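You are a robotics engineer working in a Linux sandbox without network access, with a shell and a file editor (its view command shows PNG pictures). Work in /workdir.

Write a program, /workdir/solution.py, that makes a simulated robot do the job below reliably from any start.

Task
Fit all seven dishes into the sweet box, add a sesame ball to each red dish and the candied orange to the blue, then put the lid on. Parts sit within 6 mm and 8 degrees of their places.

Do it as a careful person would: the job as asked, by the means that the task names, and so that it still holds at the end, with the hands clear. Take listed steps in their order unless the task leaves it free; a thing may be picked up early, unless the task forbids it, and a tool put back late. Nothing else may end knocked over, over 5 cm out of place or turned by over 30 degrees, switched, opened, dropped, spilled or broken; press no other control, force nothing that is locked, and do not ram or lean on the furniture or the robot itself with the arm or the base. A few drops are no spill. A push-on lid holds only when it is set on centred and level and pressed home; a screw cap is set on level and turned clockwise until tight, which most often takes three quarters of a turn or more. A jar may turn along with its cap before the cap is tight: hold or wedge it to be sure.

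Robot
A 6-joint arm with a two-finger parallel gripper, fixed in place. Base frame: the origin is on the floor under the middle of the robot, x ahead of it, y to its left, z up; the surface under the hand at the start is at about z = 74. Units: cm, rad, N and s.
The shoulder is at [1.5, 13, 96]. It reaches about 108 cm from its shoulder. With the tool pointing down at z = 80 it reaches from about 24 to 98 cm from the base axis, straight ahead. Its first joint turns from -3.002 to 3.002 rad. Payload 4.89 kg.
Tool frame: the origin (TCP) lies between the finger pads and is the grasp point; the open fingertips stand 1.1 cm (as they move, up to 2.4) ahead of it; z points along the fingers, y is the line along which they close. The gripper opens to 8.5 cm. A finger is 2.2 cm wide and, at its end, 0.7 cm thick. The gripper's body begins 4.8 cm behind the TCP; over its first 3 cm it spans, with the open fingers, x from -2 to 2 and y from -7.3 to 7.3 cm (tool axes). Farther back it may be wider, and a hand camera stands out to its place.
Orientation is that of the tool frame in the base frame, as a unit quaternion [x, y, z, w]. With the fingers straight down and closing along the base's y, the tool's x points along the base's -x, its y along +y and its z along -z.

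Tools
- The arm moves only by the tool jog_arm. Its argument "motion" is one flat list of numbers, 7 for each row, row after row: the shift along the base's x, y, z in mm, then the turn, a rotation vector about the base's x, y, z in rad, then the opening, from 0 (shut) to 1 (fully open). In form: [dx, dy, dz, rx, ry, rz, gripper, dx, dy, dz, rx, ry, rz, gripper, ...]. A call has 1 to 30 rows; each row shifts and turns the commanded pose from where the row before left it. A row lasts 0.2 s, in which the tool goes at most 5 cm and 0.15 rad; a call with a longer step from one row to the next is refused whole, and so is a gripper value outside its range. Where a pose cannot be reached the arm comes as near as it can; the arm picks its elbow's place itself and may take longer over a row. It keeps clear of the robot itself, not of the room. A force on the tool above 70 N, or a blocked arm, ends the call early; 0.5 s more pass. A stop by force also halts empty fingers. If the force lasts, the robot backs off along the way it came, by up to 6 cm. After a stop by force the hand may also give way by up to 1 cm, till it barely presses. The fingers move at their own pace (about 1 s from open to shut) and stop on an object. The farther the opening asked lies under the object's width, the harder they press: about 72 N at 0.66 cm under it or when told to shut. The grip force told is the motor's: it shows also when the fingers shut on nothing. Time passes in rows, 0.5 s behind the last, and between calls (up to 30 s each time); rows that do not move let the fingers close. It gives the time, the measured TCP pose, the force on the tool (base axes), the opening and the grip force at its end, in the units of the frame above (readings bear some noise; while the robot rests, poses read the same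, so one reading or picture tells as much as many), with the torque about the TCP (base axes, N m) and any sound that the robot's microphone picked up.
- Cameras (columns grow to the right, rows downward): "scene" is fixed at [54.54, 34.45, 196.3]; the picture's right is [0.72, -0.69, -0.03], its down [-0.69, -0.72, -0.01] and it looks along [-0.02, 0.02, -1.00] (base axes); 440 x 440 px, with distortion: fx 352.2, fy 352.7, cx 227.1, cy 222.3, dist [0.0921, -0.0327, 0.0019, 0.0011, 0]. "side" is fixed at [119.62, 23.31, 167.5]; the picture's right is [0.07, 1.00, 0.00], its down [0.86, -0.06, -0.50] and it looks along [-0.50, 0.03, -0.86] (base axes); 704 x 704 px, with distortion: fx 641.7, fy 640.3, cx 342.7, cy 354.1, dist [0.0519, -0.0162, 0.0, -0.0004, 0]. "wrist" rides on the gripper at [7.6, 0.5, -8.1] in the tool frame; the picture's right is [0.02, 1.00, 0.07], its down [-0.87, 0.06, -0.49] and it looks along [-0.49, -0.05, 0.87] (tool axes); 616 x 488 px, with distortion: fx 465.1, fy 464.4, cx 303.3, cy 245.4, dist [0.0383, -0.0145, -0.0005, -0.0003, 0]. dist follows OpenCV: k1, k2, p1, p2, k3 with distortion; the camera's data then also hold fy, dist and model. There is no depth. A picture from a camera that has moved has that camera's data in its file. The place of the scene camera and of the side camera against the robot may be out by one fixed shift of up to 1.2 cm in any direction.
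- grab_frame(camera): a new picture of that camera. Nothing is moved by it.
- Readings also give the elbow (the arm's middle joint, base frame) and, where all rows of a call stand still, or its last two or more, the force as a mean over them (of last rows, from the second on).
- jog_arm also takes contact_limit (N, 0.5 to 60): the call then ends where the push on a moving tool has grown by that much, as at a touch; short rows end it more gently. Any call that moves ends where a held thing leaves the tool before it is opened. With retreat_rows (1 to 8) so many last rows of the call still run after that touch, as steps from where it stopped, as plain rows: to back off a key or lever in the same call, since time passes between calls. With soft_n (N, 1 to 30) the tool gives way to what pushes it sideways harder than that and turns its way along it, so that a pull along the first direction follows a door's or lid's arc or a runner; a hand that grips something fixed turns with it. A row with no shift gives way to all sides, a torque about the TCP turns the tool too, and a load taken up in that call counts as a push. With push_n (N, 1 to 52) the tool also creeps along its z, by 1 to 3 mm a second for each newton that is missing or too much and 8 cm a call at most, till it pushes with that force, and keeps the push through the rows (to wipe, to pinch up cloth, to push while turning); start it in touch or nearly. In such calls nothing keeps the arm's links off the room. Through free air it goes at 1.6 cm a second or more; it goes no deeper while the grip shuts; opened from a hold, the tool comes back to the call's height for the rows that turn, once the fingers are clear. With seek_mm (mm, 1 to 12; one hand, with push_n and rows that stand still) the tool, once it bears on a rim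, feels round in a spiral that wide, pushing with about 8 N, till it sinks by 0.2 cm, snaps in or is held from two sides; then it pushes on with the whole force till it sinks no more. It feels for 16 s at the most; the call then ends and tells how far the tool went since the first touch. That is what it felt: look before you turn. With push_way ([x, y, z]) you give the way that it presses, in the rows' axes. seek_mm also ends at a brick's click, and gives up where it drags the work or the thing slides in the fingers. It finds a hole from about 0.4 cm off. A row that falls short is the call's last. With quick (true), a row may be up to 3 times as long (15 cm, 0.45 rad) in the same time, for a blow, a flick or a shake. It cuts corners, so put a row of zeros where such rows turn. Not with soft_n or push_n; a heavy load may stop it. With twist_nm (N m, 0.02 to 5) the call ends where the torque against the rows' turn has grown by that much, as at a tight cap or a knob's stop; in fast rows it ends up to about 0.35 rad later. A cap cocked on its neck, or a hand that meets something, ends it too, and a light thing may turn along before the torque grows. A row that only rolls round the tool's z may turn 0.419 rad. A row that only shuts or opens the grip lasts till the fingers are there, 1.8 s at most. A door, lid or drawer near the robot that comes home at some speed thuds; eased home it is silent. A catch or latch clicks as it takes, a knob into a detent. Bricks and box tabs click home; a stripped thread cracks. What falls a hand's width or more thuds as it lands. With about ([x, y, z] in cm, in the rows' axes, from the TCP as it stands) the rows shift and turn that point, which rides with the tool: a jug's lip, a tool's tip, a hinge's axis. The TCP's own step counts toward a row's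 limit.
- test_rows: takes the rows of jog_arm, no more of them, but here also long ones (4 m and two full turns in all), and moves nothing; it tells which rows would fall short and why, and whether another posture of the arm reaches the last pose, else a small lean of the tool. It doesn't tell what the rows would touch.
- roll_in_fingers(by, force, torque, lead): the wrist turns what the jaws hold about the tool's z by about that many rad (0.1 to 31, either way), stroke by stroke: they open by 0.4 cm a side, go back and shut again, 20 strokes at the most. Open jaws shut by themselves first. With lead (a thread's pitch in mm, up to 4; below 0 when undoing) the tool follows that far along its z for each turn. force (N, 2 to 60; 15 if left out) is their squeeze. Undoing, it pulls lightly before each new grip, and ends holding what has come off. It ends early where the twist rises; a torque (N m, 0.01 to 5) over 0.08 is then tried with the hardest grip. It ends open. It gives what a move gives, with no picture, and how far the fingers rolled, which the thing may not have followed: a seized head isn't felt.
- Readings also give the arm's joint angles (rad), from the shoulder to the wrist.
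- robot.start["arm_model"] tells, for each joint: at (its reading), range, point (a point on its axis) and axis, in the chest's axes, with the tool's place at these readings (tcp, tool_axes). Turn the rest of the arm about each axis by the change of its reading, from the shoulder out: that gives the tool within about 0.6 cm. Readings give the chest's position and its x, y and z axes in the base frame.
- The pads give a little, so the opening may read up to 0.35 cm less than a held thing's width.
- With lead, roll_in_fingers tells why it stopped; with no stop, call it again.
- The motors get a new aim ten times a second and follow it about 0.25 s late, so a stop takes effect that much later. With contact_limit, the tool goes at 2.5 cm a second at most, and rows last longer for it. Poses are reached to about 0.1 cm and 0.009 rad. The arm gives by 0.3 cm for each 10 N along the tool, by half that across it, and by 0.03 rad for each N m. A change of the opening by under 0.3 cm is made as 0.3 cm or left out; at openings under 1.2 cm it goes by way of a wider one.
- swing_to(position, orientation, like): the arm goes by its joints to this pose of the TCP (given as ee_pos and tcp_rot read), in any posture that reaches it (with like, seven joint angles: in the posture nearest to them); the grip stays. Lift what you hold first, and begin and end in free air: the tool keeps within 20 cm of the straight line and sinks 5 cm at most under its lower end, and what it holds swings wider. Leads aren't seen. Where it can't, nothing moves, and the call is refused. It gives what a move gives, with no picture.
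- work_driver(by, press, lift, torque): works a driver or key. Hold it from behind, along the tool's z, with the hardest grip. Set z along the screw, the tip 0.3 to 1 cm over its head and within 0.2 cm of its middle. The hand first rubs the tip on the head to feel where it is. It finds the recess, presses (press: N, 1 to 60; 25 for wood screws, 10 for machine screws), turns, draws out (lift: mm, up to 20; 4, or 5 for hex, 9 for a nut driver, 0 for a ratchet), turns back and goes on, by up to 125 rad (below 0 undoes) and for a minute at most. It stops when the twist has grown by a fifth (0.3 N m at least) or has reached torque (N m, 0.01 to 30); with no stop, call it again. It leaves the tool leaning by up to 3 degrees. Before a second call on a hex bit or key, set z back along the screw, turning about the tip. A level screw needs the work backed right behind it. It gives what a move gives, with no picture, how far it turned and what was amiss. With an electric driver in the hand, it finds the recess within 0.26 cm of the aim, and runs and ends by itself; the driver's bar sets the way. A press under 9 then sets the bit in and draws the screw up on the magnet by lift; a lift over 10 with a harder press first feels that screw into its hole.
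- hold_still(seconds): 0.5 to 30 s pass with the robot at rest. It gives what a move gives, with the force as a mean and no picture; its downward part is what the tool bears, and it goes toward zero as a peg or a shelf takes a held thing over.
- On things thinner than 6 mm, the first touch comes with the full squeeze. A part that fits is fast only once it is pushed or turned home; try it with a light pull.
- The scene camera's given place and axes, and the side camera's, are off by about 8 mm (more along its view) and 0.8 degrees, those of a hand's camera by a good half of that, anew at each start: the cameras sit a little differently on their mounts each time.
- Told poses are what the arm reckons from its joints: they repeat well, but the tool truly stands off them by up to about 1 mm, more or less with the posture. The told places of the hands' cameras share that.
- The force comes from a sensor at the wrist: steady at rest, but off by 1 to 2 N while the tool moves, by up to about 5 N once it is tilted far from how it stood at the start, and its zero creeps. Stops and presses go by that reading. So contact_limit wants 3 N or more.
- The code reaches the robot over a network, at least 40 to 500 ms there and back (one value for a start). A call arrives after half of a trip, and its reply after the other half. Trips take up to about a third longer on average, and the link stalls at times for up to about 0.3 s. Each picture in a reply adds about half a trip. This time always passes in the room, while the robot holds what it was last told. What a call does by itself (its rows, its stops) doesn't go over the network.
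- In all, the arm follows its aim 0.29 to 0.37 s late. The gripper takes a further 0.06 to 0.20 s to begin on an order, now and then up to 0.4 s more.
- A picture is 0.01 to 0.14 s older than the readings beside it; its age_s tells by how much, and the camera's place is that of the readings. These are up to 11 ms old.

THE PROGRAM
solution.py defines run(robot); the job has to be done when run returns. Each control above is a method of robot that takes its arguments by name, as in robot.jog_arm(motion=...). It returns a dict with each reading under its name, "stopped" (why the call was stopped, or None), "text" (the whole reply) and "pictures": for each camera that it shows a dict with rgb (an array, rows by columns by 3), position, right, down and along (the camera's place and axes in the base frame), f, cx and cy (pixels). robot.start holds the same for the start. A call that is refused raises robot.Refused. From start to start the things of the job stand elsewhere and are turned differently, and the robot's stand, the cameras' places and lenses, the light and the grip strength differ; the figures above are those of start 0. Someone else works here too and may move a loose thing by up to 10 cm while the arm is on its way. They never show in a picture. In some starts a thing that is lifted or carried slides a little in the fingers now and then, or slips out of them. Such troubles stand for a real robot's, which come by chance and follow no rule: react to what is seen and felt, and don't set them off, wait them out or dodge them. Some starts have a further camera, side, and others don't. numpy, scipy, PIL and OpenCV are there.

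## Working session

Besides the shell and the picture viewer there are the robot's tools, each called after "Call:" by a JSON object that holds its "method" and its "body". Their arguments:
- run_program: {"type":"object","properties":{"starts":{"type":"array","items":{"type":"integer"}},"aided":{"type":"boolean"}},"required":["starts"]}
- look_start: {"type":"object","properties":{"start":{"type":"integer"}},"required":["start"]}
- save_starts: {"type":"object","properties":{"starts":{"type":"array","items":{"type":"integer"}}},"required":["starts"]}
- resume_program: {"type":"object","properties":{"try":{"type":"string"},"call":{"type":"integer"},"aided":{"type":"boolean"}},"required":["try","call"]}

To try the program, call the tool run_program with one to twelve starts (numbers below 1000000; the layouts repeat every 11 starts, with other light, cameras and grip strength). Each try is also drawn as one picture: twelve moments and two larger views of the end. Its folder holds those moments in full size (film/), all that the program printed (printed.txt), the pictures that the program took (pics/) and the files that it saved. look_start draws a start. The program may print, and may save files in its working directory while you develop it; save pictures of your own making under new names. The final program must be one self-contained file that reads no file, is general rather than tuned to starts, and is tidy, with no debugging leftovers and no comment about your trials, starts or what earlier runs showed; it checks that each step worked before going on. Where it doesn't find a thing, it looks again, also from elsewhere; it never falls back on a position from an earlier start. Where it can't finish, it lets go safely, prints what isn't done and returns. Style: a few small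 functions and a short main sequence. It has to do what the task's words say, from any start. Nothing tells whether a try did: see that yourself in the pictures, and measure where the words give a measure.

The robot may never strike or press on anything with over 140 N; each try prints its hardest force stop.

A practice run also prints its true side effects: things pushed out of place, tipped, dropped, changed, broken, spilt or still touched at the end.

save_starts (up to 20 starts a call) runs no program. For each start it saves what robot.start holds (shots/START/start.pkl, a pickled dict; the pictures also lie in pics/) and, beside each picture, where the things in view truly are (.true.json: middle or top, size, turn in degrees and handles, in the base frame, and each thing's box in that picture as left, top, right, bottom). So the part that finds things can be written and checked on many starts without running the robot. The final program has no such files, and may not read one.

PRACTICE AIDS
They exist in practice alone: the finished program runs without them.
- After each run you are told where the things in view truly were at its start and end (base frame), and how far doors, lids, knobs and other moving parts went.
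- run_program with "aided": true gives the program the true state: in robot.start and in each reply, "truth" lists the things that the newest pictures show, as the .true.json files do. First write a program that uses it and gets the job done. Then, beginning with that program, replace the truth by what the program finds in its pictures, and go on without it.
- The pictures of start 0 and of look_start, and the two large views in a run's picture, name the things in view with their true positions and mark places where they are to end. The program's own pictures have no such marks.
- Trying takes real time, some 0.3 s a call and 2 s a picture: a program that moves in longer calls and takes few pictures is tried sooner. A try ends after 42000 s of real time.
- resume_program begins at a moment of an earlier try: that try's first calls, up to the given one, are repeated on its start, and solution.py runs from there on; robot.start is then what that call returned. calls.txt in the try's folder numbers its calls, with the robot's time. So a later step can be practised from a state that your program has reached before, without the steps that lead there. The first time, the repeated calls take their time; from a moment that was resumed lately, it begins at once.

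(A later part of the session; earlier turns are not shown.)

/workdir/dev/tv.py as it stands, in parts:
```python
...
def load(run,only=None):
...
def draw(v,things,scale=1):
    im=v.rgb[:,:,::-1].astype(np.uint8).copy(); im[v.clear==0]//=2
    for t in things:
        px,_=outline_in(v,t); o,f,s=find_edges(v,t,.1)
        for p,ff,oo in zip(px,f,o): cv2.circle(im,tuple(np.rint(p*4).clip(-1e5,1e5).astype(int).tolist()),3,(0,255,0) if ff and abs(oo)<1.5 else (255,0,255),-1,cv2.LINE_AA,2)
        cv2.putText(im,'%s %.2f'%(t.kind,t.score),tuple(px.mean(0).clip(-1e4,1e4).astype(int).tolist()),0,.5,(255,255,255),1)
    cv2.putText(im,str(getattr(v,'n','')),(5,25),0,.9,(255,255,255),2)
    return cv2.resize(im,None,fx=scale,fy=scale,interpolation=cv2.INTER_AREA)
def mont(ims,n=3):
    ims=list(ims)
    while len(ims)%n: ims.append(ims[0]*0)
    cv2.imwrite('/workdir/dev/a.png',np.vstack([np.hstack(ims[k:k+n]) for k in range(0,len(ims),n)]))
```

View /workdir/dev/a.png

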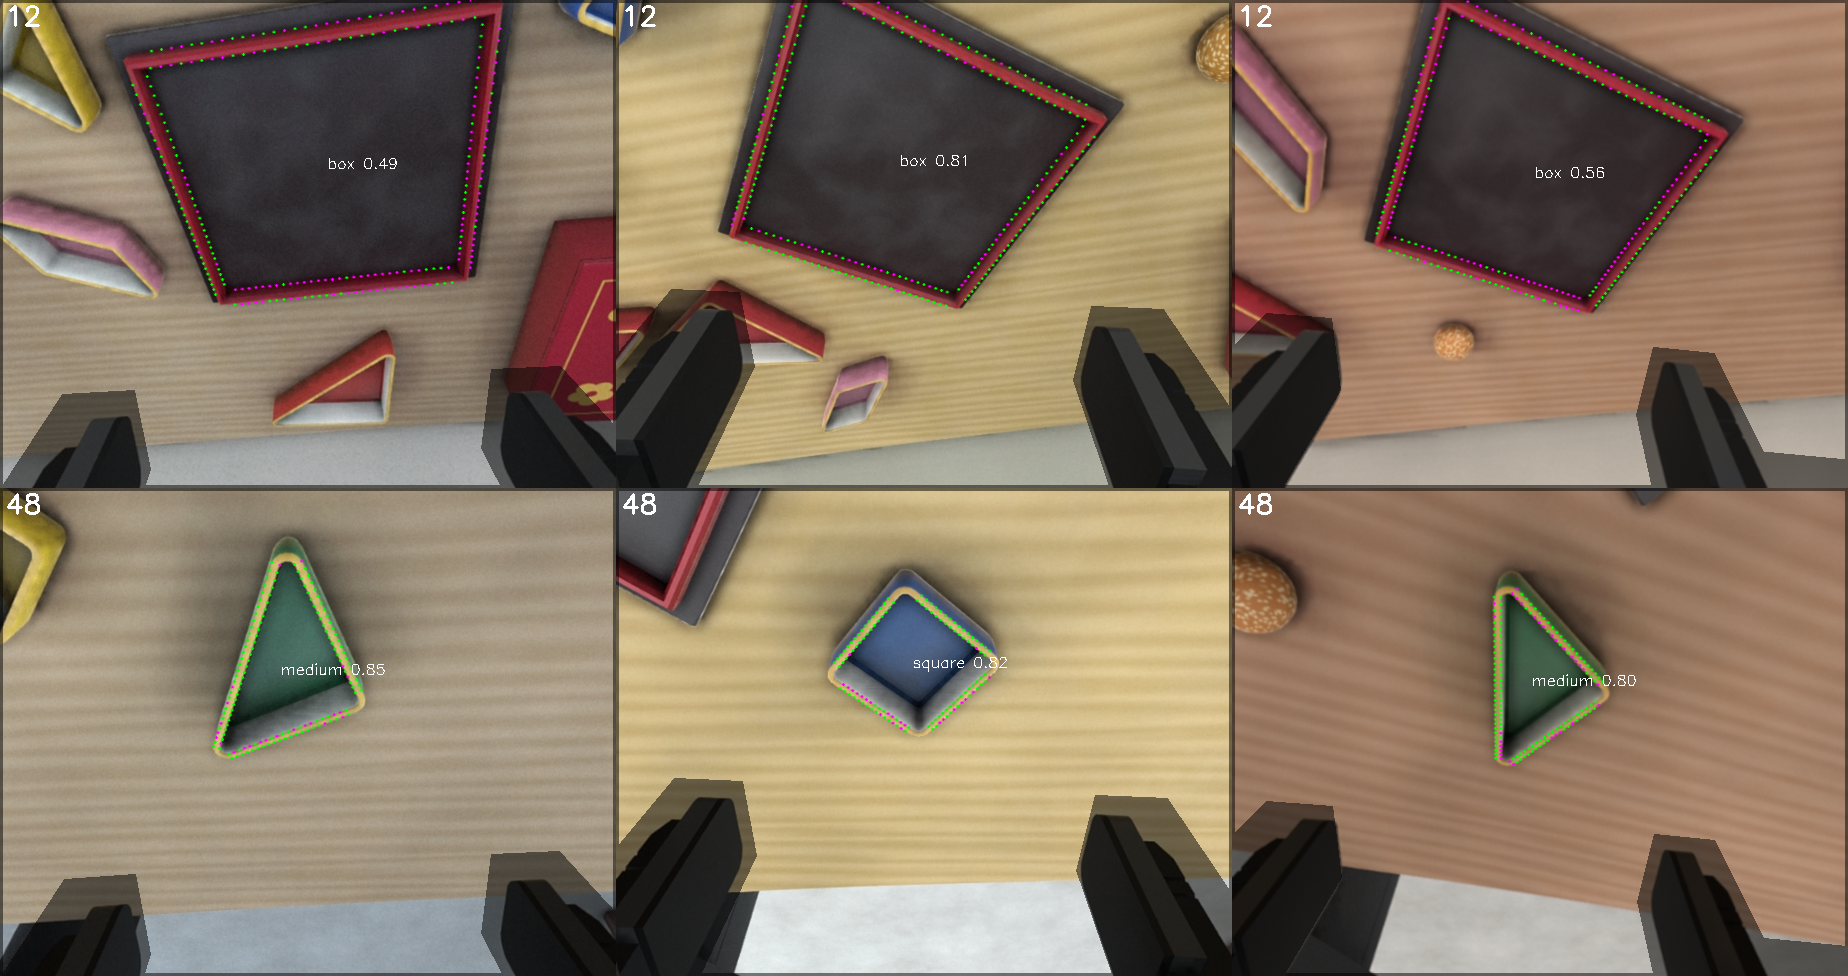

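```bash
cd /workdir; wc -l src/*.py dev/*.py; cat src/1_shapes.py src/2_vision.py
```

```text
  179 src/1_shapes.py
  192 src/2_vision.py
   93 src/3_arm.py
   46 src/4_bench.py
   27 dev/base.py
   10 dev/collect.py
   59 dev/exp3.py
   16 dev/g1.py
   31 dev/g2.py
   43 dev/g3.py
   13 dev/g4.py
   18 dev/g5.py
   28 dev/geo.py
    7 dev/mont.py
   22 dev/rec.py
   14 dev/t1.py
   26 dev/t2.py
   15 dev/t3.py
   40 dev/tv.py
  879 total
"""Packs the seven tangram dishes into the sweet box, adds the sweets and puts the lid on.

Lengths are in cm and poses are 4x4 matrices in the base frame. A thing's own frame lies under
its foot. The shapes below are proportions: their size, the table's height and the seat of the
wrist camera are measured anew in every run.
"""
from dataclasses import dataclass
from itertools import product

import cv2
import numpy as np
from scipy.ndimage import gaussian_filter1d
from scipy.spatial.transform import Rotation

inv, norm = np.linalg.inv, np.linalg.norm
QUARTER = np.pi / 2


class Stuck(Exception):
    """A step cannot be done."""


# ---------------------------------------------------------------- poses

def frame(rotation, position):
    pose = np.eye(4)
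    pose[:3, :3], pose[:3, 3] = rotation, position
    return pose


def shift(x=0.0, y=0.0, z=0.0):
    return frame(np.eye(3), (x, y, z))


def turn(x=0.0, y=0.0, z=0.0):
    return frame(cv2.Rodrigues(np.array([x, y, z], float))[0], 0)


def apply(pose, points):
    return np.asarray(points) @ pose[:3, :3].T + pose[:3, 3]


def at_height(points, z):
    points = np.asarray(points, float)
    return np.concatenate([points, np.zeros_like(points[..., :1]) + z], -1)


def yaw_of(pose):
    return np.arctan2(pose[1, 0] - pose[0, 1], pose[0, 0] + pose[1, 1])


def tilt_of(pose):
    return np.arccos(min(1.0, abs(pose[2, 2])))


def apart(a, b):
    return norm(a[:2, 3] - b[:2, 3])


def levelled(pose, z):
    return shift(*pose[:2, 3], z) @ turn(z=yaw_of(pose))


def directions(count):
    angles = np.arange(count) * 2 * np.pi / count
    return np.column_stack([np.cos(angles), np.sin(angles)])


# ---------------------------------------------------------------- shapes

CELL = 4.64                     # a quarter of the side of the finished tangram
WALL_OUT, WALL_IN = 0.08, 0.385  # a dish's wall, measured inward from its tangram tile
DISH_TOP, DISH_FLOOR = 2.97, 0.33
BOX_FLOOR, BOX_RIM = 0.77, 2.05
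LID_TOP, KNOB_TOP, KNOB_WIDTH = 4.78, 6.95, 2.75
SWEET_RADIUS, BALL_TOP, ORANGE_TOP = 1.88, 3.33, 1.78

TRIANGLE = np.array([(-1, 0), (1, 0), (0, 1)]) - (0, 2 ** 0.5 - 1)
SQUARE = np.array([(-1, -1), (1, -1), (1, 1), (-1, 1)])
OUTLINE = {
    "large": TRIANGLE * CELL * 2,
    "medium": TRIANGLE * CELL * 2 ** 0.5,
    "small": TRIANGLE * CELL,
    "square": SQUARE * CELL / 2 ** 0.5,
    "slanted": np.array([(-0.5, -0.5), (1.5, -0.5), (0.5, 0.5), (-1.5, 0.5)]) * CELL,
    "ball": directions(12) * SWEET_RADIUS,
    "orange": directions(12) * SWEET_RADIUS,
    "box": SQUARE * 10.93,
    "lid": SQUARE * 10.55,
}
DISHES, SWEETS = ("large", "medium", "small", "square", "slanted"), ("ball", "orange")
TOP = dict.fromkeys(DISHES, DISH_TOP) | {"ball": BALL_TOP, "orange": ORANGE_TOP, "box": BOX_RIM, "lid": LID_TOP}
SYMMETRY = {"large": 1, "medium": 1, "small": 1, "square": 4, "slanted": 2, "ball": 36, "orange": 36, "box": 4, "lid": 4}

GOLD, RED, WARM, GREEN = (0.2, 0.8, -0.9), (1.0, -0.6, -0.4), (1.0, 0.2, -0.6), (0.0, 1.0, -0.3)
CHANNEL = dict.fromkeys(DISHES, GOLD) | dict.fromkeys(SWEETS, WARM) | {"box": RED, "lid": GREEN}


def sides(polygon):
    """Start, direction, outward normal and length of each side."""
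    for start, end in zip(polygon, np.roll(polygon, -1, 0)):
        along = (end - start) / norm(end - start)
        yield start, along, np.array([along[1], -along[0]]), norm(end - start)


def inset(polygon, by):
    normals = np.array([side[2] for side in sides(polygon)])
    before = np.roll(normals, 1, 0)
    return polygon - by * (normals + before) / (1 + (normals * before).sum(1, keepdims=True))


def along_sides(polygon, step):
    """Rows of (x, y, normal x, normal y) along a polygon, sparing its corners."""
    return np.array([[*(start + along * s), *normal] for start, along, normal, length in sides(polygon)
                     for s in np.linspace(0.75, length - 0.75, int(length / step))])


def around(centre, count):
    return np.array([[*centre, *normal] for normal in directions(count)])


def edge(stations, section, sign):
    """An outline: a cross-section of (outward, up) corners, repeated at each station.

    sign tells whether the thing's colour channel rises or falls outward across it.
    """
    section = np.resize(np.array(section, float), (7, 2))
    corners = at_height(stations[:, None, :2] + stations[:, None, 2:] * section[:, :1], section[:, 1:])
    return corners, at_height(sign * stations[:, 2:], 0)


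def edges_of(kind):
    if kind in DISHES:
        rim = along_sides(inset(OUTLINE[kind], WALL_IN), 0.35)
        edges = [edge(rim, [(0, DISH_TOP)], 1)]
        if kind != "small":  # a yellow wall does not stand out from its gold rim
            edges.append(edge(rim, [(WALL_IN - WALL_OUT, DISH_TOP)], -1))
    elif kind == "box":
        rim = along_sides(SQUARE * 9.35, 0.6)
        edges = [edge(rim, [(0.15, BOX_RIM), (0, 1.8), (0, BOX_FLOOR)], 1),
                 edge(rim, [(0.57, 1.8), (0.41, BOX_RIM), (0.57, BOX_FLOOR)], -1)]
    elif kind == "lid":
        line, ring = along_sides(SQUARE * 8.85, 0.7), around((0, 0), 40)
        edges = [edge(line, [(-0.08 * sign, LID_TOP)], sign) for sign in (1, -1)]
        edges += [edge(ring, [(3.1 - 0.08 * sign, LID_TOP)], sign) for sign in (1, -1)]
        edges += [edge(around(flower, 12), [(0.45, LID_TOP)], 1) for flower in SQUARE * 5.58]
    else:
        angles, bulge = np.array([0, 0.3, -0.3, 0.6, -0.6, 1, -1]), 1 if kind == "ball" else 0.25
        section = np.column_stack([SWEET_RADIUS * np.cos(angles) ** bulge, TOP[kind] * (1 + np.sin(angles)) / 2])
        edges = [edge(around((0, 0), 48), section, -1)]
    return [np.concatenate(part) for part in zip(*edges)]


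EDGES = {kind: edges_of(kind) for kind in OUTLINE}


@dataclass(eq=False)
class Thing:
    kind: str
    pose: np.ndarray
    size: float
    score: float = 0.0

    def footprint(self):
        return apply(self.pose, at_height(OUTLINE[self.kind] * self.size, 0))[:, :2]

    def corners(self):
        prism = np.vstack([at_height(OUTLINE[self.kind], z) for z in (0, TOP[self.kind])])
        return apply(self.pose, prism * self.size)

    def distance(self, points):
        """From the nearest of the points to the footprint; below 0 inside it."""
        polygon = self.footprint().astype(np.float32)
        return -max(cv2.pointPolygonTest(polygon, (float(p[0]), float(p[1])), True) for p in np.atleast_2d(points))

    def at(self, pose):
        return Thing(self.kind, pose, self.size, self.score)


# ---------------------------------------------------------------- pictures

GRID = 4  # cells per cm in the top views that shapes are searched in


def tip_reach(opening):
    """How far the fingertips stand ahead of the TCP."""
    return np.interp(opening, (1.3, 2.5, 3.8, 5.1, 8.5), (2.44, 2.42, 2.3, 2.08, 1.1))


def finger_blocks(opening):
    """Corners of blocks that enclose the fingers and their knuckles, in the tool frame."""
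    half, tip = opening / 2, tip_reach(opening)
    spans = [((-1.2, 1.2), (half - 0.1, half + 1.5), (-3, tip + 0.1)), ((-2, 2), (half - 0.2, 7.3), (-4.8, tip - 3.6))]
    return [np.array(list(product(*span))) * (1, side, 1) for span in spans for side in (1, -1)]


class View:
    """A picture with its camera. `seat` is the camera's true pose within its told one."""

    def __init__(self, picture, seat=np.eye(4)):
        self.lens, self.seat = picture, seat
        self.rgb = picture["rgb"].astype(np.float32)
        self.told = frame(np.column_stack([picture[k] for k in ("right", "down", "along")]), picture["position"])
        self.clear = np.zeros(self.rgb.shape[:2], np.uint8)
        self.clear[3:-3, 3:-3] = 1

    @property
    def pose(self):
        return self.told @ self.seat

    def pixels(self, points):
        """Where points given in the camera's frame lie in the picture."""
        lens, depth = self.lens, np.maximum(points[..., 2], 0.5)
        k1, k2, p1, p2, k3 = lens.get("dist", np.zeros(5))
        x, y = points[..., 0] / depth, points[..., 1] / depth
        r = np.minimum(x * x + y * y, 1.5)
        radial = 1 + r * (k1 + r * (k2 + r * k3)) + 2 * (p1 * y + p2 * x)
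        return np.stack([lens["f"] * (x * radial + p2 * r) + lens["cx"],
                         lens.get("fy", lens["f"]) * (y * radial + p1 * r) + lens["cy"]], -1)

    def project(self, points):
        return self.pixels(apply(inv(self.pose), points))

    def shows(self, points):
        return sample(self.clear, self.project(points), cv2.INTER_NEAREST) > 0

    def hide(self, corners):
        hull = cv2.convexHull(np.clip(self.project(corners), -9000, 9000).astype(np.int32))
        cv2.fillConvexPoly(self.clear, hull, 0)

    def zoom(self, point):
        """Pixels per cm at a point."""
        return self.lens["f"] / norm(point - self.pose[:3, 3])


def sample(image, pixels, how=cv2.INTER_LINEAR):
    grid = pixels.reshape(len(pixels), -1, 2).astype(np.float32)
    return cv2.remap(image, grid, None, how, borderMode=cv2.BORDER_REPLICATE).reshape(pixels.shape[:-1] + image.shape[2:])


def top_view(view, z):
    """The picture laid onto the plane at height z: colours, a mask and each cell's place."""
    coarse = np.mgrid[-60:130:3, -130:130:3].reshape(2, -1).T
    coarse = coarse[view.shows(at_height(coarse, z)) & (norm(coarse, axis=1) < 130)]
    low, high = coarse.min(0) - 3, coarse.max(0) + 3
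    places = at_height(np.stack(np.meshgrid(*(np.arange(a, b, 1 / GRID) for a, b in zip(low, high))), -1), z)
    blur = max(0.01, 0.35 * (view.lens["f"] / (view.pose[2, 3] - z) / GRID - 1))
    colours = sample(cv2.GaussianBlur(view.rgb, None, blur), view.project(places), cv2.INTER_CUBIC)
    return colours, view.shows(places), places


def rise_maps(image, valid):
    """For 24 directions: how clearly the image rises that way at or beside each cell, 0 to 100."""
    gx, gy = (cv2.Sobel(image, cv2.CV_32F, *axis, scale=1 / 8) for axis in ((1, 0), (0, 1)))
    maps = []
    for x, y in directions(24).tolist():
        rise = np.maximum(gx * x + gy * y - 1.5 * abs(gx * y - gy * x) - 2, 0)
        rise = np.where(valid, 100 * rise / (rise + 5), np.float32(20))
        maps.append((0.7 * cv2.dilate(rise, np.ones((3, 3))) + 0.3 * rise).astype(np.uint16))
    return maps


def match(maps, kind, size):
    """Slides and turns a shape's edges over the rise maps: best score and yaw of each cell."""
    corners, normals = EDGES[kind]
    chosen = np.linspace(0, len(normals) - 1, 40).astype(int)
    points, normals = corners[chosen, 0] * size, normals[chosen]
    radius = norm(points[:, :2], axis=1).max()
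    pad, (rows, columns) = int(radius * GRID) + 2, maps[0].shape
    maps = [np.pad(rise, pad, constant_values=20) for rise in maps]
    best, best_yaw = np.zeros((rows, columns), np.uint16), np.zeros((rows, columns))
    for yaw in np.arange(0, 2 * np.pi / SYMMETRY[kind], 0.45 / radius):
        offsets = np.rint(apply(turn(z=yaw), points)[:, :2] * GRID).astype(int) + pad
        ways = (apply(turn(z=yaw), normals)[:, :2] @ directions(24).T).argmax(1)
        total = np.zeros_like(best)
        for (x, y), way in zip(offsets, ways):
            total += maps[way][y:y + rows, x:x + columns]
        best_yaw[total > best] = yaw
        best = np.maximum(best, total)
    return best / (100 * len(points)), best_yaw


def candidates(view, kinds, foot, size, count=3):
    """The best matches in a picture for kinds of things that share a colour channel."""
    z = foot + EDGES[kinds[0]][0][0, 0, 2] * size
    colours, valid, places = top_view(view, z)
    maps, found = rise_maps(colours @ np.float32(CHANNEL[kinds[0]]), valid), []
    for kind in kinds:
        scores, yaws = match(maps, kind, size)
        for _ in range(count):
            cell = np.unravel_index(scores.argmax(), scores.shape)
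            found.append(Thing(kind, shift(*places[cell][:2], foot) @ turn(z=yaws[cell]), size, scores[cell]))
            cv2.circle(scores, (int(cell[1]), int(cell[0])), 3 * GRID, 0, -1)
    return sorted(found, key=lambda thing: -thing.score)


def outline_in(view, thing):
    """Where a thing's edges should show, and the direction in which each should rise."""
    corners, normals = EDGES[thing.kind]
    pose = inv(view.pose) @ thing.pose
    pixels = view.pixels(apply(pose, corners * thing.size))
    tangents = np.cross((0, 0, 0.05), normals)
    along = view.pixels(apply(pose, corners[:, 0] * thing.size + tangents)) - pixels[:, 0]
    across = along[:, ::-1] * (-1, 1) / (norm(along, axis=1, keepdims=True) + 1e-9)
    outermost = np.einsum("nkc,nc->nk", pixels, across).argmin(1)
    return pixels[np.arange(len(pixels)), outermost], across


def find_edges(view, thing, reach):
    """Looks for each edge point within `reach` cm: offsets in pixels, found, in sight."""
    pixels, across = outline_in(view, thing)
    span = max(2.0, reach * view.zoom(thing.pose[:3, 3]))
    steps = np.arange(-span - 2, span + 2.1, 0.5)
    probes = pixels[:, None] + across[:, None] * steps[:, None]
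    profiles = sample(view.rgb, probes, cv2.INTER_CUBIC) @ CHANNEL[thing.kind]
    clear = sample(view.clear, probes, cv2.INTER_NEAREST)
    rise = 2 * gaussian_filter1d(profiles, 1.4, axis=1, order=1, mode="nearest") * clear
    peak = (rise * (1 - 0.3 * abs(steps) / span))[:, 3:-3].argmax(1) + 3
    before, top, after = (rise[np.arange(len(peak)), peak + k] for k in (-1, 0, 1))
    offsets = steps[peak] + 0.25 * np.clip((after - before) / np.maximum(2 * top - before - after, 1e-6), -1, 1)
    in_sight = clear[:, abs(steps) < 3].all(1)
    return offsets, in_sight & (top > 3.5) & (top >= before) & (top >= after), in_sight


def agreement(view, thing):
    """The share of a thing's edge points in sight that the picture confirms, and their number."""
    tolerance = 0.22 if thing.kind in SWEETS else 0.06
    offsets, found, in_sight = find_edges(view, thing, 1.5 * tolerance)
    confirmed = found & (abs(offsets) < max(1.2, tolerance * view.zoom(thing.pose[:3, 3])))
    return confirmed.sum() / max(in_sight.sum(), 16), in_sight.mean()


def align(sightings, spread, reaches):
    """The parameters x for which the (view, thing) pairs of sightings(x) meet the pictures' edges.

    spread tells how far from 0 each parameter is likely to lie.
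    """
    x, prior = np.zeros(len(spread)), np.diag(1 / np.square(spread))
    for reach in reaches:
        pairs = sightings(x)
        offsets, found, _ = map(np.concatenate, zip(*(find_edges(*pair, reach) for pair in pairs)))
        pixels, across = map(np.concatenate, zip(*(outline_in(*pair) for pair in pairs)))
        nudged = [np.concatenate([outline_in(*pair)[0] for pair in sightings(x + d)]) for d in 1e-5 * np.eye(len(x))]
        slopes = ((np.array(nudged) - pixels) * across).sum(2).T / 1e-5
        step = np.zeros_like(x)
        for _ in range(8 if found.any() else 0):
            misses = offsets - slopes @ step
            weights = found / (1 + (misses / max(0.6, 2 * np.median(abs(misses[found])))) ** 2) ** 2
            step = np.linalg.solve(slopes.T * weights @ slopes + prior, slopes.T * weights @ offsets - prior @ x)
        x = x + step
    return x


FLAT = (1, 1, 1e-4, 1e-5, 1e-5, 0.2)  # spreads of x, y, z and the turns about them
FREE = (1, 1, 0.5, 0.1, 0.1, 0.2)


def refine(view, thing, spread=FLAT, pivot=None, reaches=(0.4, 0.25, 0.12, 0.08)):
    """The thing, shifted and turned in the axes of `pivot` to fit the picture, and scored."""
    pivot = thing.pose if pivot is None else pivot

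    def moved(x):
        return thing.at(pivot @ shift(*x[:3]) @ turn(*x[3:]) @ inv(pivot) @ thing.pose)

    if thing.kind in SWEETS:
        reaches = np.maximum(reaches, 0.3)
    fitted = moved(align(lambda x: [(view, moved(x))], spread, reaches))
    fitted.score = agreement(view, fitted)[0]
    return fitted
```

```bash
cd /workdir; cat src/3_arm.py src/4_bench.py dev/rec.py dev/tv.py dev/t2.py dev/collect.py
```

```text
# ---------------------------------------------------------------- the arm

UPPER_ARM, FOREARM, ARM_OFFSET, WRIST_LINK, HAND = 42.5, 39.2, 12.7, 10.0, 24.2
FULL_OPENING = 8.5
DOWN = turn(y=np.pi)


class Arm:
    """Moves the tool to poses, and keeps track of the pose that it was last told."""

    def __init__(self, robot):
        self.robot, self.reading = robot, robot.start
        self.shoulder = np.add(robot.start["chest position"], robot.start["arm_model"]["point"][0])
        self.aim, self.opening = self.tool, FULL_OPENING

    @property
    def tool(self):
        return frame(Rotation.from_quat(self.reading["tcp_rot"]).as_matrix(), self.reading["ee_pos"])

    @property
    def width(self):
        return self.reading["gripper_width"]

    def bearing(self, point):
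        return np.arctan2(point[1] - self.shoulder[1], point[0] - self.shoulder[0])

    def posture(self, pose):
        """A tool pose as the arm's heading and stretch, the TCP's height and the wrist's angles."""
        x, y, _ = pose[:3, 3] - HAND * pose[:3, 2] - self.shoulder
        radius = np.sqrt(max(x * x + y * y - ARM_OFFSET ** 2, 1.0))
        heading = np.arctan2(y, x) - np.arctan2(ARM_OFFSET, radius)
        pitch, roll, spin = Rotation.from_matrix((turn(z=-heading) @ pose @ DOWN)[:3, :3]).as_euler("YXZ")
        return np.array([heading, radius - WRIST_LINK * np.cos(pitch), pose[2, 3], pitch, roll, spin])

    def pose_of(self, posture):
        heading, stretch, height, pitch, roll, spin = posture
        axes = turn(z=heading) @ turn(y=pitch) @ turn(x=roll) @ turn(z=spin) @ DOWN
        wrist = self.shoulder + apply(turn(z=heading), (stretch + WRIST_LINK * np.cos(pitch), ARM_OFFSET, 0))
        return shift(*(wrist + HAND * axes[:3, 2])[:2], height) @ axes

    def reaches(self, *poses):
        for _, stretch, height, pitch, roll, spin in map(self.posture, poses):
            rise = height - self.shoulder[2] + HAND * np.cos(pitch) * np.cos(roll) + WRIST_LINK * np.sin(pitch)
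            span = np.hypot(stretch, rise)
            if not (17 < span < UPPER_ARM + FOREARM - 0.4 and -0.9 < pitch < 0.6 and abs(roll) < 0.7 and abs(spin) < 2.97):
                return False
            bend = np.arccos((UPPER_ARM ** 2 + span ** 2 - FOREARM ** 2) / (2 * UPPER_ARM * span))
            if np.arctan2(stretch, rise) - bend < -0.22:  # the upper arm would lean back against the stand
                return False
        return True

    def follow(self, poses, **options):
        """One row for each pose. False if the arm ended short of the last."""
        rows = []
        for before, after in zip([self.aim] + poses, poses):
            twist = Rotation.from_matrix(after[:3, :3] @ before[:3, :3].T).as_rotvec()
            rows.append([*(10 * (after - before)[:3, 3]), *twist, self.opening / FULL_OPENING])
        for first in range(0, len(rows), 30):
            self.reading = self.robot.jog_arm(motion=np.ravel(rows[first:first + 30]).tolist(), **options)
            if self.reading["stopped"] or "out of reach" in self.reading["text"]:
                self.rest()
                self.aim = self.tool
                return False
        self.aim = poses[-1]
        return True

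    def line(self, start, end, step):
        twist = Rotation.from_matrix(end[:3, :3] @ start[:3, :3].T).as_rotvec()
        way = (end - start)[:3, 3]
        count = int(max(norm(way) / step, norm(twist) / 0.12)) + 1
        return [frame((turn(*twist * t) @ start)[:3, :3], start[:3, 3] + way * t) for t in np.arange(1, count + 1) / count]

    def move(self, pose, step=2.0, **options):
        return self.follow(self.line(self.aim, pose, step), **options)

    def travel(self, pose, height, step=4.0):
        """Rises to at least `height`, swings round the base and comes down on the pose."""
        start, end = (shift(z=max(0, height - p[2, 3])) @ p for p in (self.aim, pose))
        postures = self.posture(start), self.posture(end)
        arc = [self.pose_of(posture) for posture in np.linspace(*postures, 11)]
        count = max(len(self.line(a, b, step / 10)) for a, b in zip(arc, arc[1:]))
        count = max(count, int(abs(np.diff(postures, axis=0)[0, [0, 3, 4, 5]]).sum() / 0.14) + 1)
        arc = [self.pose_of(posture) for posture in np.linspace(*postures, count + 1)[1:]]
        return self.follow(self.line(self.aim, start, step / 2) + arc + self.line(end, pose, step / 2))

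    def grip(self, opening):
        self.opening = opening
        self.follow([self.aim])

    def rest(self):
        self.reading = self.robot.hold_still(seconds=0.5)


# ---------------------------------------------------------------- what is where

ROUGH_TABLE = 74.0
COUNT = {"large": 2, "medium": 1, "small": 2, "square": 1, "slanted": 1, "ball": 2, "orange": 1, "lid": 1}
SURVEY = [(88, 0), (88, -0.42), (88, -0.84), (52, -0.9), (52, -0.3), (52, 0.3), (52, 0.9), (88, 0.84), (88, 0.42)]


class Bench:
    """The table, the box and the things around it, as the cameras last showed them."""

    def __init__(self, robot):
        self.robot, self.arm = robot, Arm(robot)
        self.bracket = inv(self.arm.tool) @ View(robot.start["pictures"]["wrist"]).told
        self.seat, self.table, self.size = np.eye(4), ROUGH_TABLE, 1.0
        self.box, self.loose = None, []

    @property
    def safe_height(self):
        return self.table + KNOB_TOP * self.size + 5

    def picture(self):
        self.arm.rest()
        view = View(self.robot.grab_frame(camera="wrist")["pictures"]["wrist"], self.seat)
        for block in finger_blocks(self.arm.width):
            view.hide(apply(self.arm.tool, block))
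        return view

    def look_at(self, point, distance, heading=0.0, lean=0.15):
        """A wrist picture with the point above the fingers, taken as nearly as asked."""
        eye = self.bracket @ turn(x=0.1)
        options = product((0, 0.15, -0.15, 0.3, -0.3, 0.45, -0.45, 0.6, 0.75), (0, 0.5, -0.5, 1, -1, 2, -2), (1, 0.85, 0.7))
        for more_lean, more_heading, nearer in sorted(options, key=lambda o: abs(o[0]) + abs(o[1]) / 2 - o[2]):
            sight = turn(z=self.arm.bearing(point) + heading + more_heading) @ turn(y=-lean - more_lean) @ DOWN
            pose = shift(*point) @ sight @ turn(z=QUARTER) @ shift(z=-distance * nearer) @ inv(eye)
            pose = shift(z=max(0, self.safe_height - pose[2, 3])) @ pose
            if self.arm.reaches(pose):
                self.arm.travel(self.arm.pose_of(self.arm.posture(pose)), self.safe_height)
                break
        return self.picture()

    def look_around(self, thing, distance):
        point = thing.pose[:3, 3] + (0, 0, TOP[thing.kind])
        return [self.look_at(point, distance * far, heading, lean)
                for heading, lean, far in ((-2.6, 0.55, 1), (-1.3, 0.1, 1), (0, 0.6, 1), (1.2, 0.55, 1.2), (2.4, 0.1, 1))]




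import pickle as _pickle, traceback as _tb, time as _time
class _Rec:
    def __init__(s, robot):
        s._r = robot; s.start = robot.start; s.Refused = robot.Refused; s.log = [("start", {}, robot.start)]
    def __getattr__(s, name):
        def call(**kw):
            r = getattr(s._r, name)(**kw)
            s.log.append((name, kw, {k: v for k, v in r.items() if k != "pictures"}))
            extra = [l for l in r["text"].split("\n") if l.startswith(("stopped", "out of", "sound", "heard")) or "thud" in l]
            if extra: print("  #%d" % (len(s.log) - 1), [e[:110] for e in extra if "changed by as much" not in e] or "touch", r.get("ee_pos"), r.get("gripper_width"))
            return r
        return call
_run = run
def run(robot):
    global _REC
    _REC = _Rec(robot); np.set_printoptions(suppress=True, precision=3, linewidth=200)
    try: _run(_REC)
    except Exception: print(_tb.format_exc())
    print("cpu %.0f" % _time.process_time())
    _pickle.dump(_REC.log, open("log.pkl", "wb"))
import pickle,json,time,glob,sys
for f in sorted(glob.glob('/workdir/src/*.py')): exec(compile(open(f).read(),f,'exec'))
np.set_printoptions(suppress=True,precision=3,linewidth=200)
KN={'large dish':'large','medium dish':'medium','small dish':'small','square dish':'square','slanted dish':'slanted','sesame ball':'ball','candied orange':'orange','box lid':'lid','sweet box':'box'}
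def truth(i):
    T={}
    for j in range(i%11,40,11):
        for f in glob.glob(f'/workdir/shots/{j}/pics/*.true.json'):
            for x in json.load(open(f))['things']: T[(x['name'],round(x['centre'][0]),round(x['centre'][1]))]=x
    T=list(T.values()); s=[x['size'][0] for x in T if x['name']=='box lid'][0]/21.13; z=T[0]['foot_top_z'][0]; out=[]
    for x in T:
        k=KN[x['name']]; P=shift(*x['centre'][:2],z)@turn(z=np.radians(x['yaw']))
        if len(OUTLINE[k])==3: P=P@shift(y=-x['size'][1]/2-WALL_OUT*s-OUTLINE[k][0,1]*s)
        if not any(o.kind==k and apart(o.pose,P)<1 for o in out): out.append(Thing(k,P,s))
    return out,z,s
def load(run,only=None):
    log=pickle.load(open(f'/workdir/runs/{run}/log.pkl','rb')); views=[]; last=None
    files=iter(sorted(glob.glob(f'/workdir/runs/{run}/pics/*_wrist.png'),key=lambda f:int(f.split('/')[-1].split('_')[0]))[1:])
    for i,(name,kw,r) in enumerate(log):
        if 'ee_pos' in r: last=r
        if name=='grab_frame' and kw['camera']=='wrist':
            f=next(files)[:-4]
            if only is not None and i not in only: continue
            p=json.load(open(f+'.json')); p['rgb']=cv2.imread(f+'.png')[:,:,::-1]
            v=View(p); v.tool=frame(Rotation.from_quat(last['tcp_rot']).as_matrix(),last['ee_pos']); v.n=i; v.truth=r.get('truth'); v.reading=last
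            for b in finger_blocks(last['gripper_width']): v.hide(apply(v.tool,b))
            views.append(v)
    return log,views
def draw(v,things,scale=1):
    im=v.rgb[:,:,::-1].astype(np.uint8).copy(); im[v.clear==0]//=2
    for t in things:
        px,_=outline_in(v,t); o,f,s=find_edges(v,t,.1)
        for p,ff,oo in zip(px,f,o): cv2.circle(im,tuple(np.rint(p*4).clip(-1e5,1e5).astype(int).tolist()),3,(0,255,0) if ff and abs(oo)<1.5 else (255,0,255),-1,cv2.LINE_AA,2)
        cv2.putText(im,'%s %.2f'%(t.kind,t.score),tuple(px.mean(0).clip(-1e4,1e4).astype(int).tolist()),0,.5,(255,255,255),1)
    cv2.putText(im,str(getattr(v,'n','')),(5,25),0,.9,(255,255,255),2)
    return cv2.resize(im,None,fx=scale,fy=scale,interpolation=cv2.INTER_AREA)
def mont(ims,n=3):
    ims=list(ims)
    while len(ims)%n: ims.append(ims[0]*0)
    cv2.imwrite('/workdir/dev/a.png',np.vstack([np.hstack(ims[k:k+n]) for k in range(0,len(ims),n)]))
from tv import *
def adjust(groups,seat,reaches):
    def state(x):
        things=[Thing(t.kind,t.pose@shift(*d[:2],x[6])@turn(z=d[2]),t.size+x[7]) for (t,_),d in zip(groups,x[8:].reshape(-1,3))]
        for _,vs in groups:
            for v in vs: v.seat=seat@shift(*x[:3])@turn(*x[3:6])
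        return things
    x=align(lambda x:[(v,t) for t,(_,vs) in zip(state(x),groups) for v in vs],[.3]*3+[.006]*3+[1,.03]+[1,1,.1]*len(groups),reaches)
    return state(x),groups[0][1][0].seat
def sv(S): return np.r_[S[:3,3],Rotation.from_matrix(S[:3,:3]).as_rotvec()*10]
cal={}
for i in [6,7,8,9,11,21]:
    log,V=load(f'010_start{i}'); T,z,s=truth(i); sc=View(log[0][2]['pictures']['scene'])
    b=max((candidates(sc,['box'],74,q,1)[0] for q in np.arange(.94,1.2,.03)),key=lambda t:t.score)
    b=max((candidates(V[0],['box'],74,b.size*q,1)[0] for q in (.96,.98,1,1.02,1.04)),key=lambda t:t.score)
    t0=time.time(); (b,),S=adjust([(b,V[:6])],np.eye(4),(2,1.2,.6,.3,.15,.1))
    print(i,'truth z %.2f s %.3f'%(z,s)); print('  box ',sv(S),'z %.2f s %.3f'%(b.pose[2,3],b.size),np.array([agreement(v,b)[0] for v in V[:6]]),b.pose[:2,3],'%.1fs'%(time.time()-t0))
    for v in V: v.seat=S
    d=min([t for t in T if t.kind in ("large","medium","square","slanted")],key=lambda t:norm(V[15].project(t.pose[:3,3])-(308,200)))
    d=refine(V[16],Thing(d.kind,levelled(d.pose,b.pose[2,3]),b.size))
    (d2,),S2=adjust([(d,V[15:20])],S,(.3,.15,.1,.1))
    print('  dish',sv(S2),'z %.2f s %.3f'%(d2.pose[2,3],d2.size),np.array([agreement(v,d2)[0] for v in V[15:20]]),d.kind)
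    (b,d),S=adjust([(b,V[:6]),(d,V[15:20])],S,(.3,.15,.1,.1))
    print('  both',sv(S),'z %.2f s %.3f'%(b.pose[2,3],b.size))
    cal[i]=(S,b.pose,b.size)
pickle.dump(cal,open('cal.pkl','wb'))
def run(robot):
    b = Bench(robot); v = View(robot.start["pictures"]["scene"])
    box = max((candidates(v, ["box"], 74, q, 1)[0] for q in np.arange(.94, 1.2, .03)), key=lambda t: t.score)
    b.look_at(box.pose[:3, 3], 42); b.look_around(box, 34)
    for r, a in SURVEY:
        a += b.arm.bearing(box.pose[:3, 3]); b.look_at(np.array([6 + r * np.cos(a), r * np.sin(a), 76]), 46)
    T = sorted((t for t in robot.start["truth"] if t["name"].split()[0] in ("large", "medium", "square", "slanted")), key=lambda t: abs(np.hypot(*t["centre"][:2]) - 66))
    b.look_around(Thing("square", shift(*T[0]["centre"][:2], 74), 1), 24)
    for t in robot.start["truth"]:
        if t["name"].split()[0] in ("small", "sesame", "candied", "box"): b.look_at(np.array(t["centre"]), 34 if t["name"] == "box lid" else 24)
```

View /workdir/start0/pics/000_side.png

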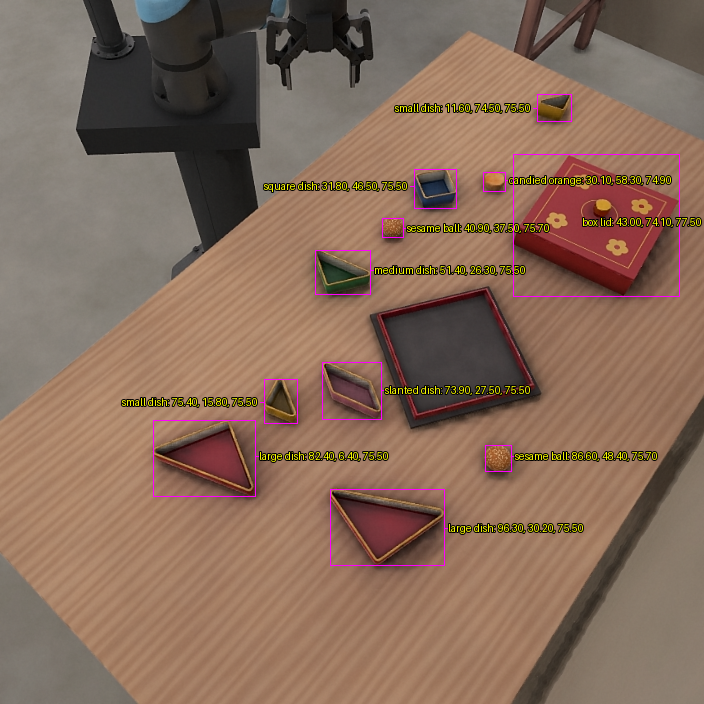

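```bash
cd /workdir/dev; ls ../runs; python3 - <<'E'
from tv import *
log,V=load('010_start9')
mont([draw(v,[],.6) for v in V[6:15]])
E
python3 -c "
import json;d=json.load(open('/workdir/shots/0/pics/'+sorted(__import__('os').listdir('/workdir/shots/0/pics'))[2]));print(json.dumps(d)[:2500])"
```

```text
002_start1
003_start7
004_start1
005_start1
006_start1
007_start1
008_start1
010_start11
010_start21
010_start6
010_start7
010_start8
010_start9
{"time_s": 0.0, "things": [{"name": "large dish", "centre": [82.4, 6.4, 75.5], "size": [16.3, 8.8, 3.0], "yaw": 65.0, "tilt": 0, "foot_top_z": [74.0, 77.0], "box": [339, 198, 375, 245]}, {"name": "large dish", "centre": [96.3, 30.2, 75.5], "size": [16.3, 8.8, 3.0], "yaw": -105.0, "tilt": 0, "foot_top_z": [74.0, 77.0], "box": [309, 129, 346, 173]}, {"name": "medium dish", "centre": [51.4, 26.3, 75.5], "size": [10.9, 6.1, 3.0], "yaw": -122.0, "tilt": 0, "foot_top_z": [74.0, 77.0], "box": [234, 233, 254, 264]}, {"name": "small dish", "centre": [75.4, 15.8, 75.5], "size": [7.0, 4.1, 3.0], "yaw": -162.0, "tilt": 0, "foot_top_z": [74.0, 77.0], "box": [308, 208, 324, 227]}, {"name": "small dish", "centre": [11.6, 74.5, 75.5], "size": [7.0, 4.1, 3.0], "yaw": -75.0, "tilt": 0, "foot_top_z": [74.0, 77.0], "box": [50, 222, 72, 238]}, {"name": "square dish", "centre": [31.8, 46.5, 75.5], "size": [6.4, 6.4, 3.0], "yaw": 100.0, "tilt": 0, "foot_top_z": [74.0, 77.0], "box": [150, 233, 176, 258]}, {"name": "slanted dish", "centre": [73.9, 27.5, 75.5], "size": [11.7, 4.5, 3.0], "yaw": 60.0, "tilt": 0, "foot_top_z": [74.0, 77.0], "box": [282, 180, 299, 216]}, {"name": "sesame ball", "centre": [40.9, 37.5, 75.7], "size": [3.9, 3.7, 3.3], "yaw": -16.0, "tilt": 0, "foot_top_z": [74.0, 77.4], "box": [195, 239, 206, 250]}, {"name": "sesame ball", "centre":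 [86.6, 48.4, 75.7], "size": [3.9, 3.7, 3.3], "yaw": 43.0, "tilt": 0, "foot_top_z": [74.0, 77.4], "box": [268, 122, 280, 134]}, {"name": "candied orange", "centre": [30.1, 58.3, 74.9], "size": [3.9, 3.9, 1.8], "yaw": -113.0, "tilt": 0, "foot_top_z": [74.0, 75.8], "box": [131, 218, 142, 229]}, {"name": "box lid", "centre": [43.0, 74.1, 77.5], "size": [21.2, 21.2, 7.0], "yaw": -37.0, "tilt": 0, "foot_top_z": [74.0, 81.0], "box": [92, 127, 166, 199]}]}
```

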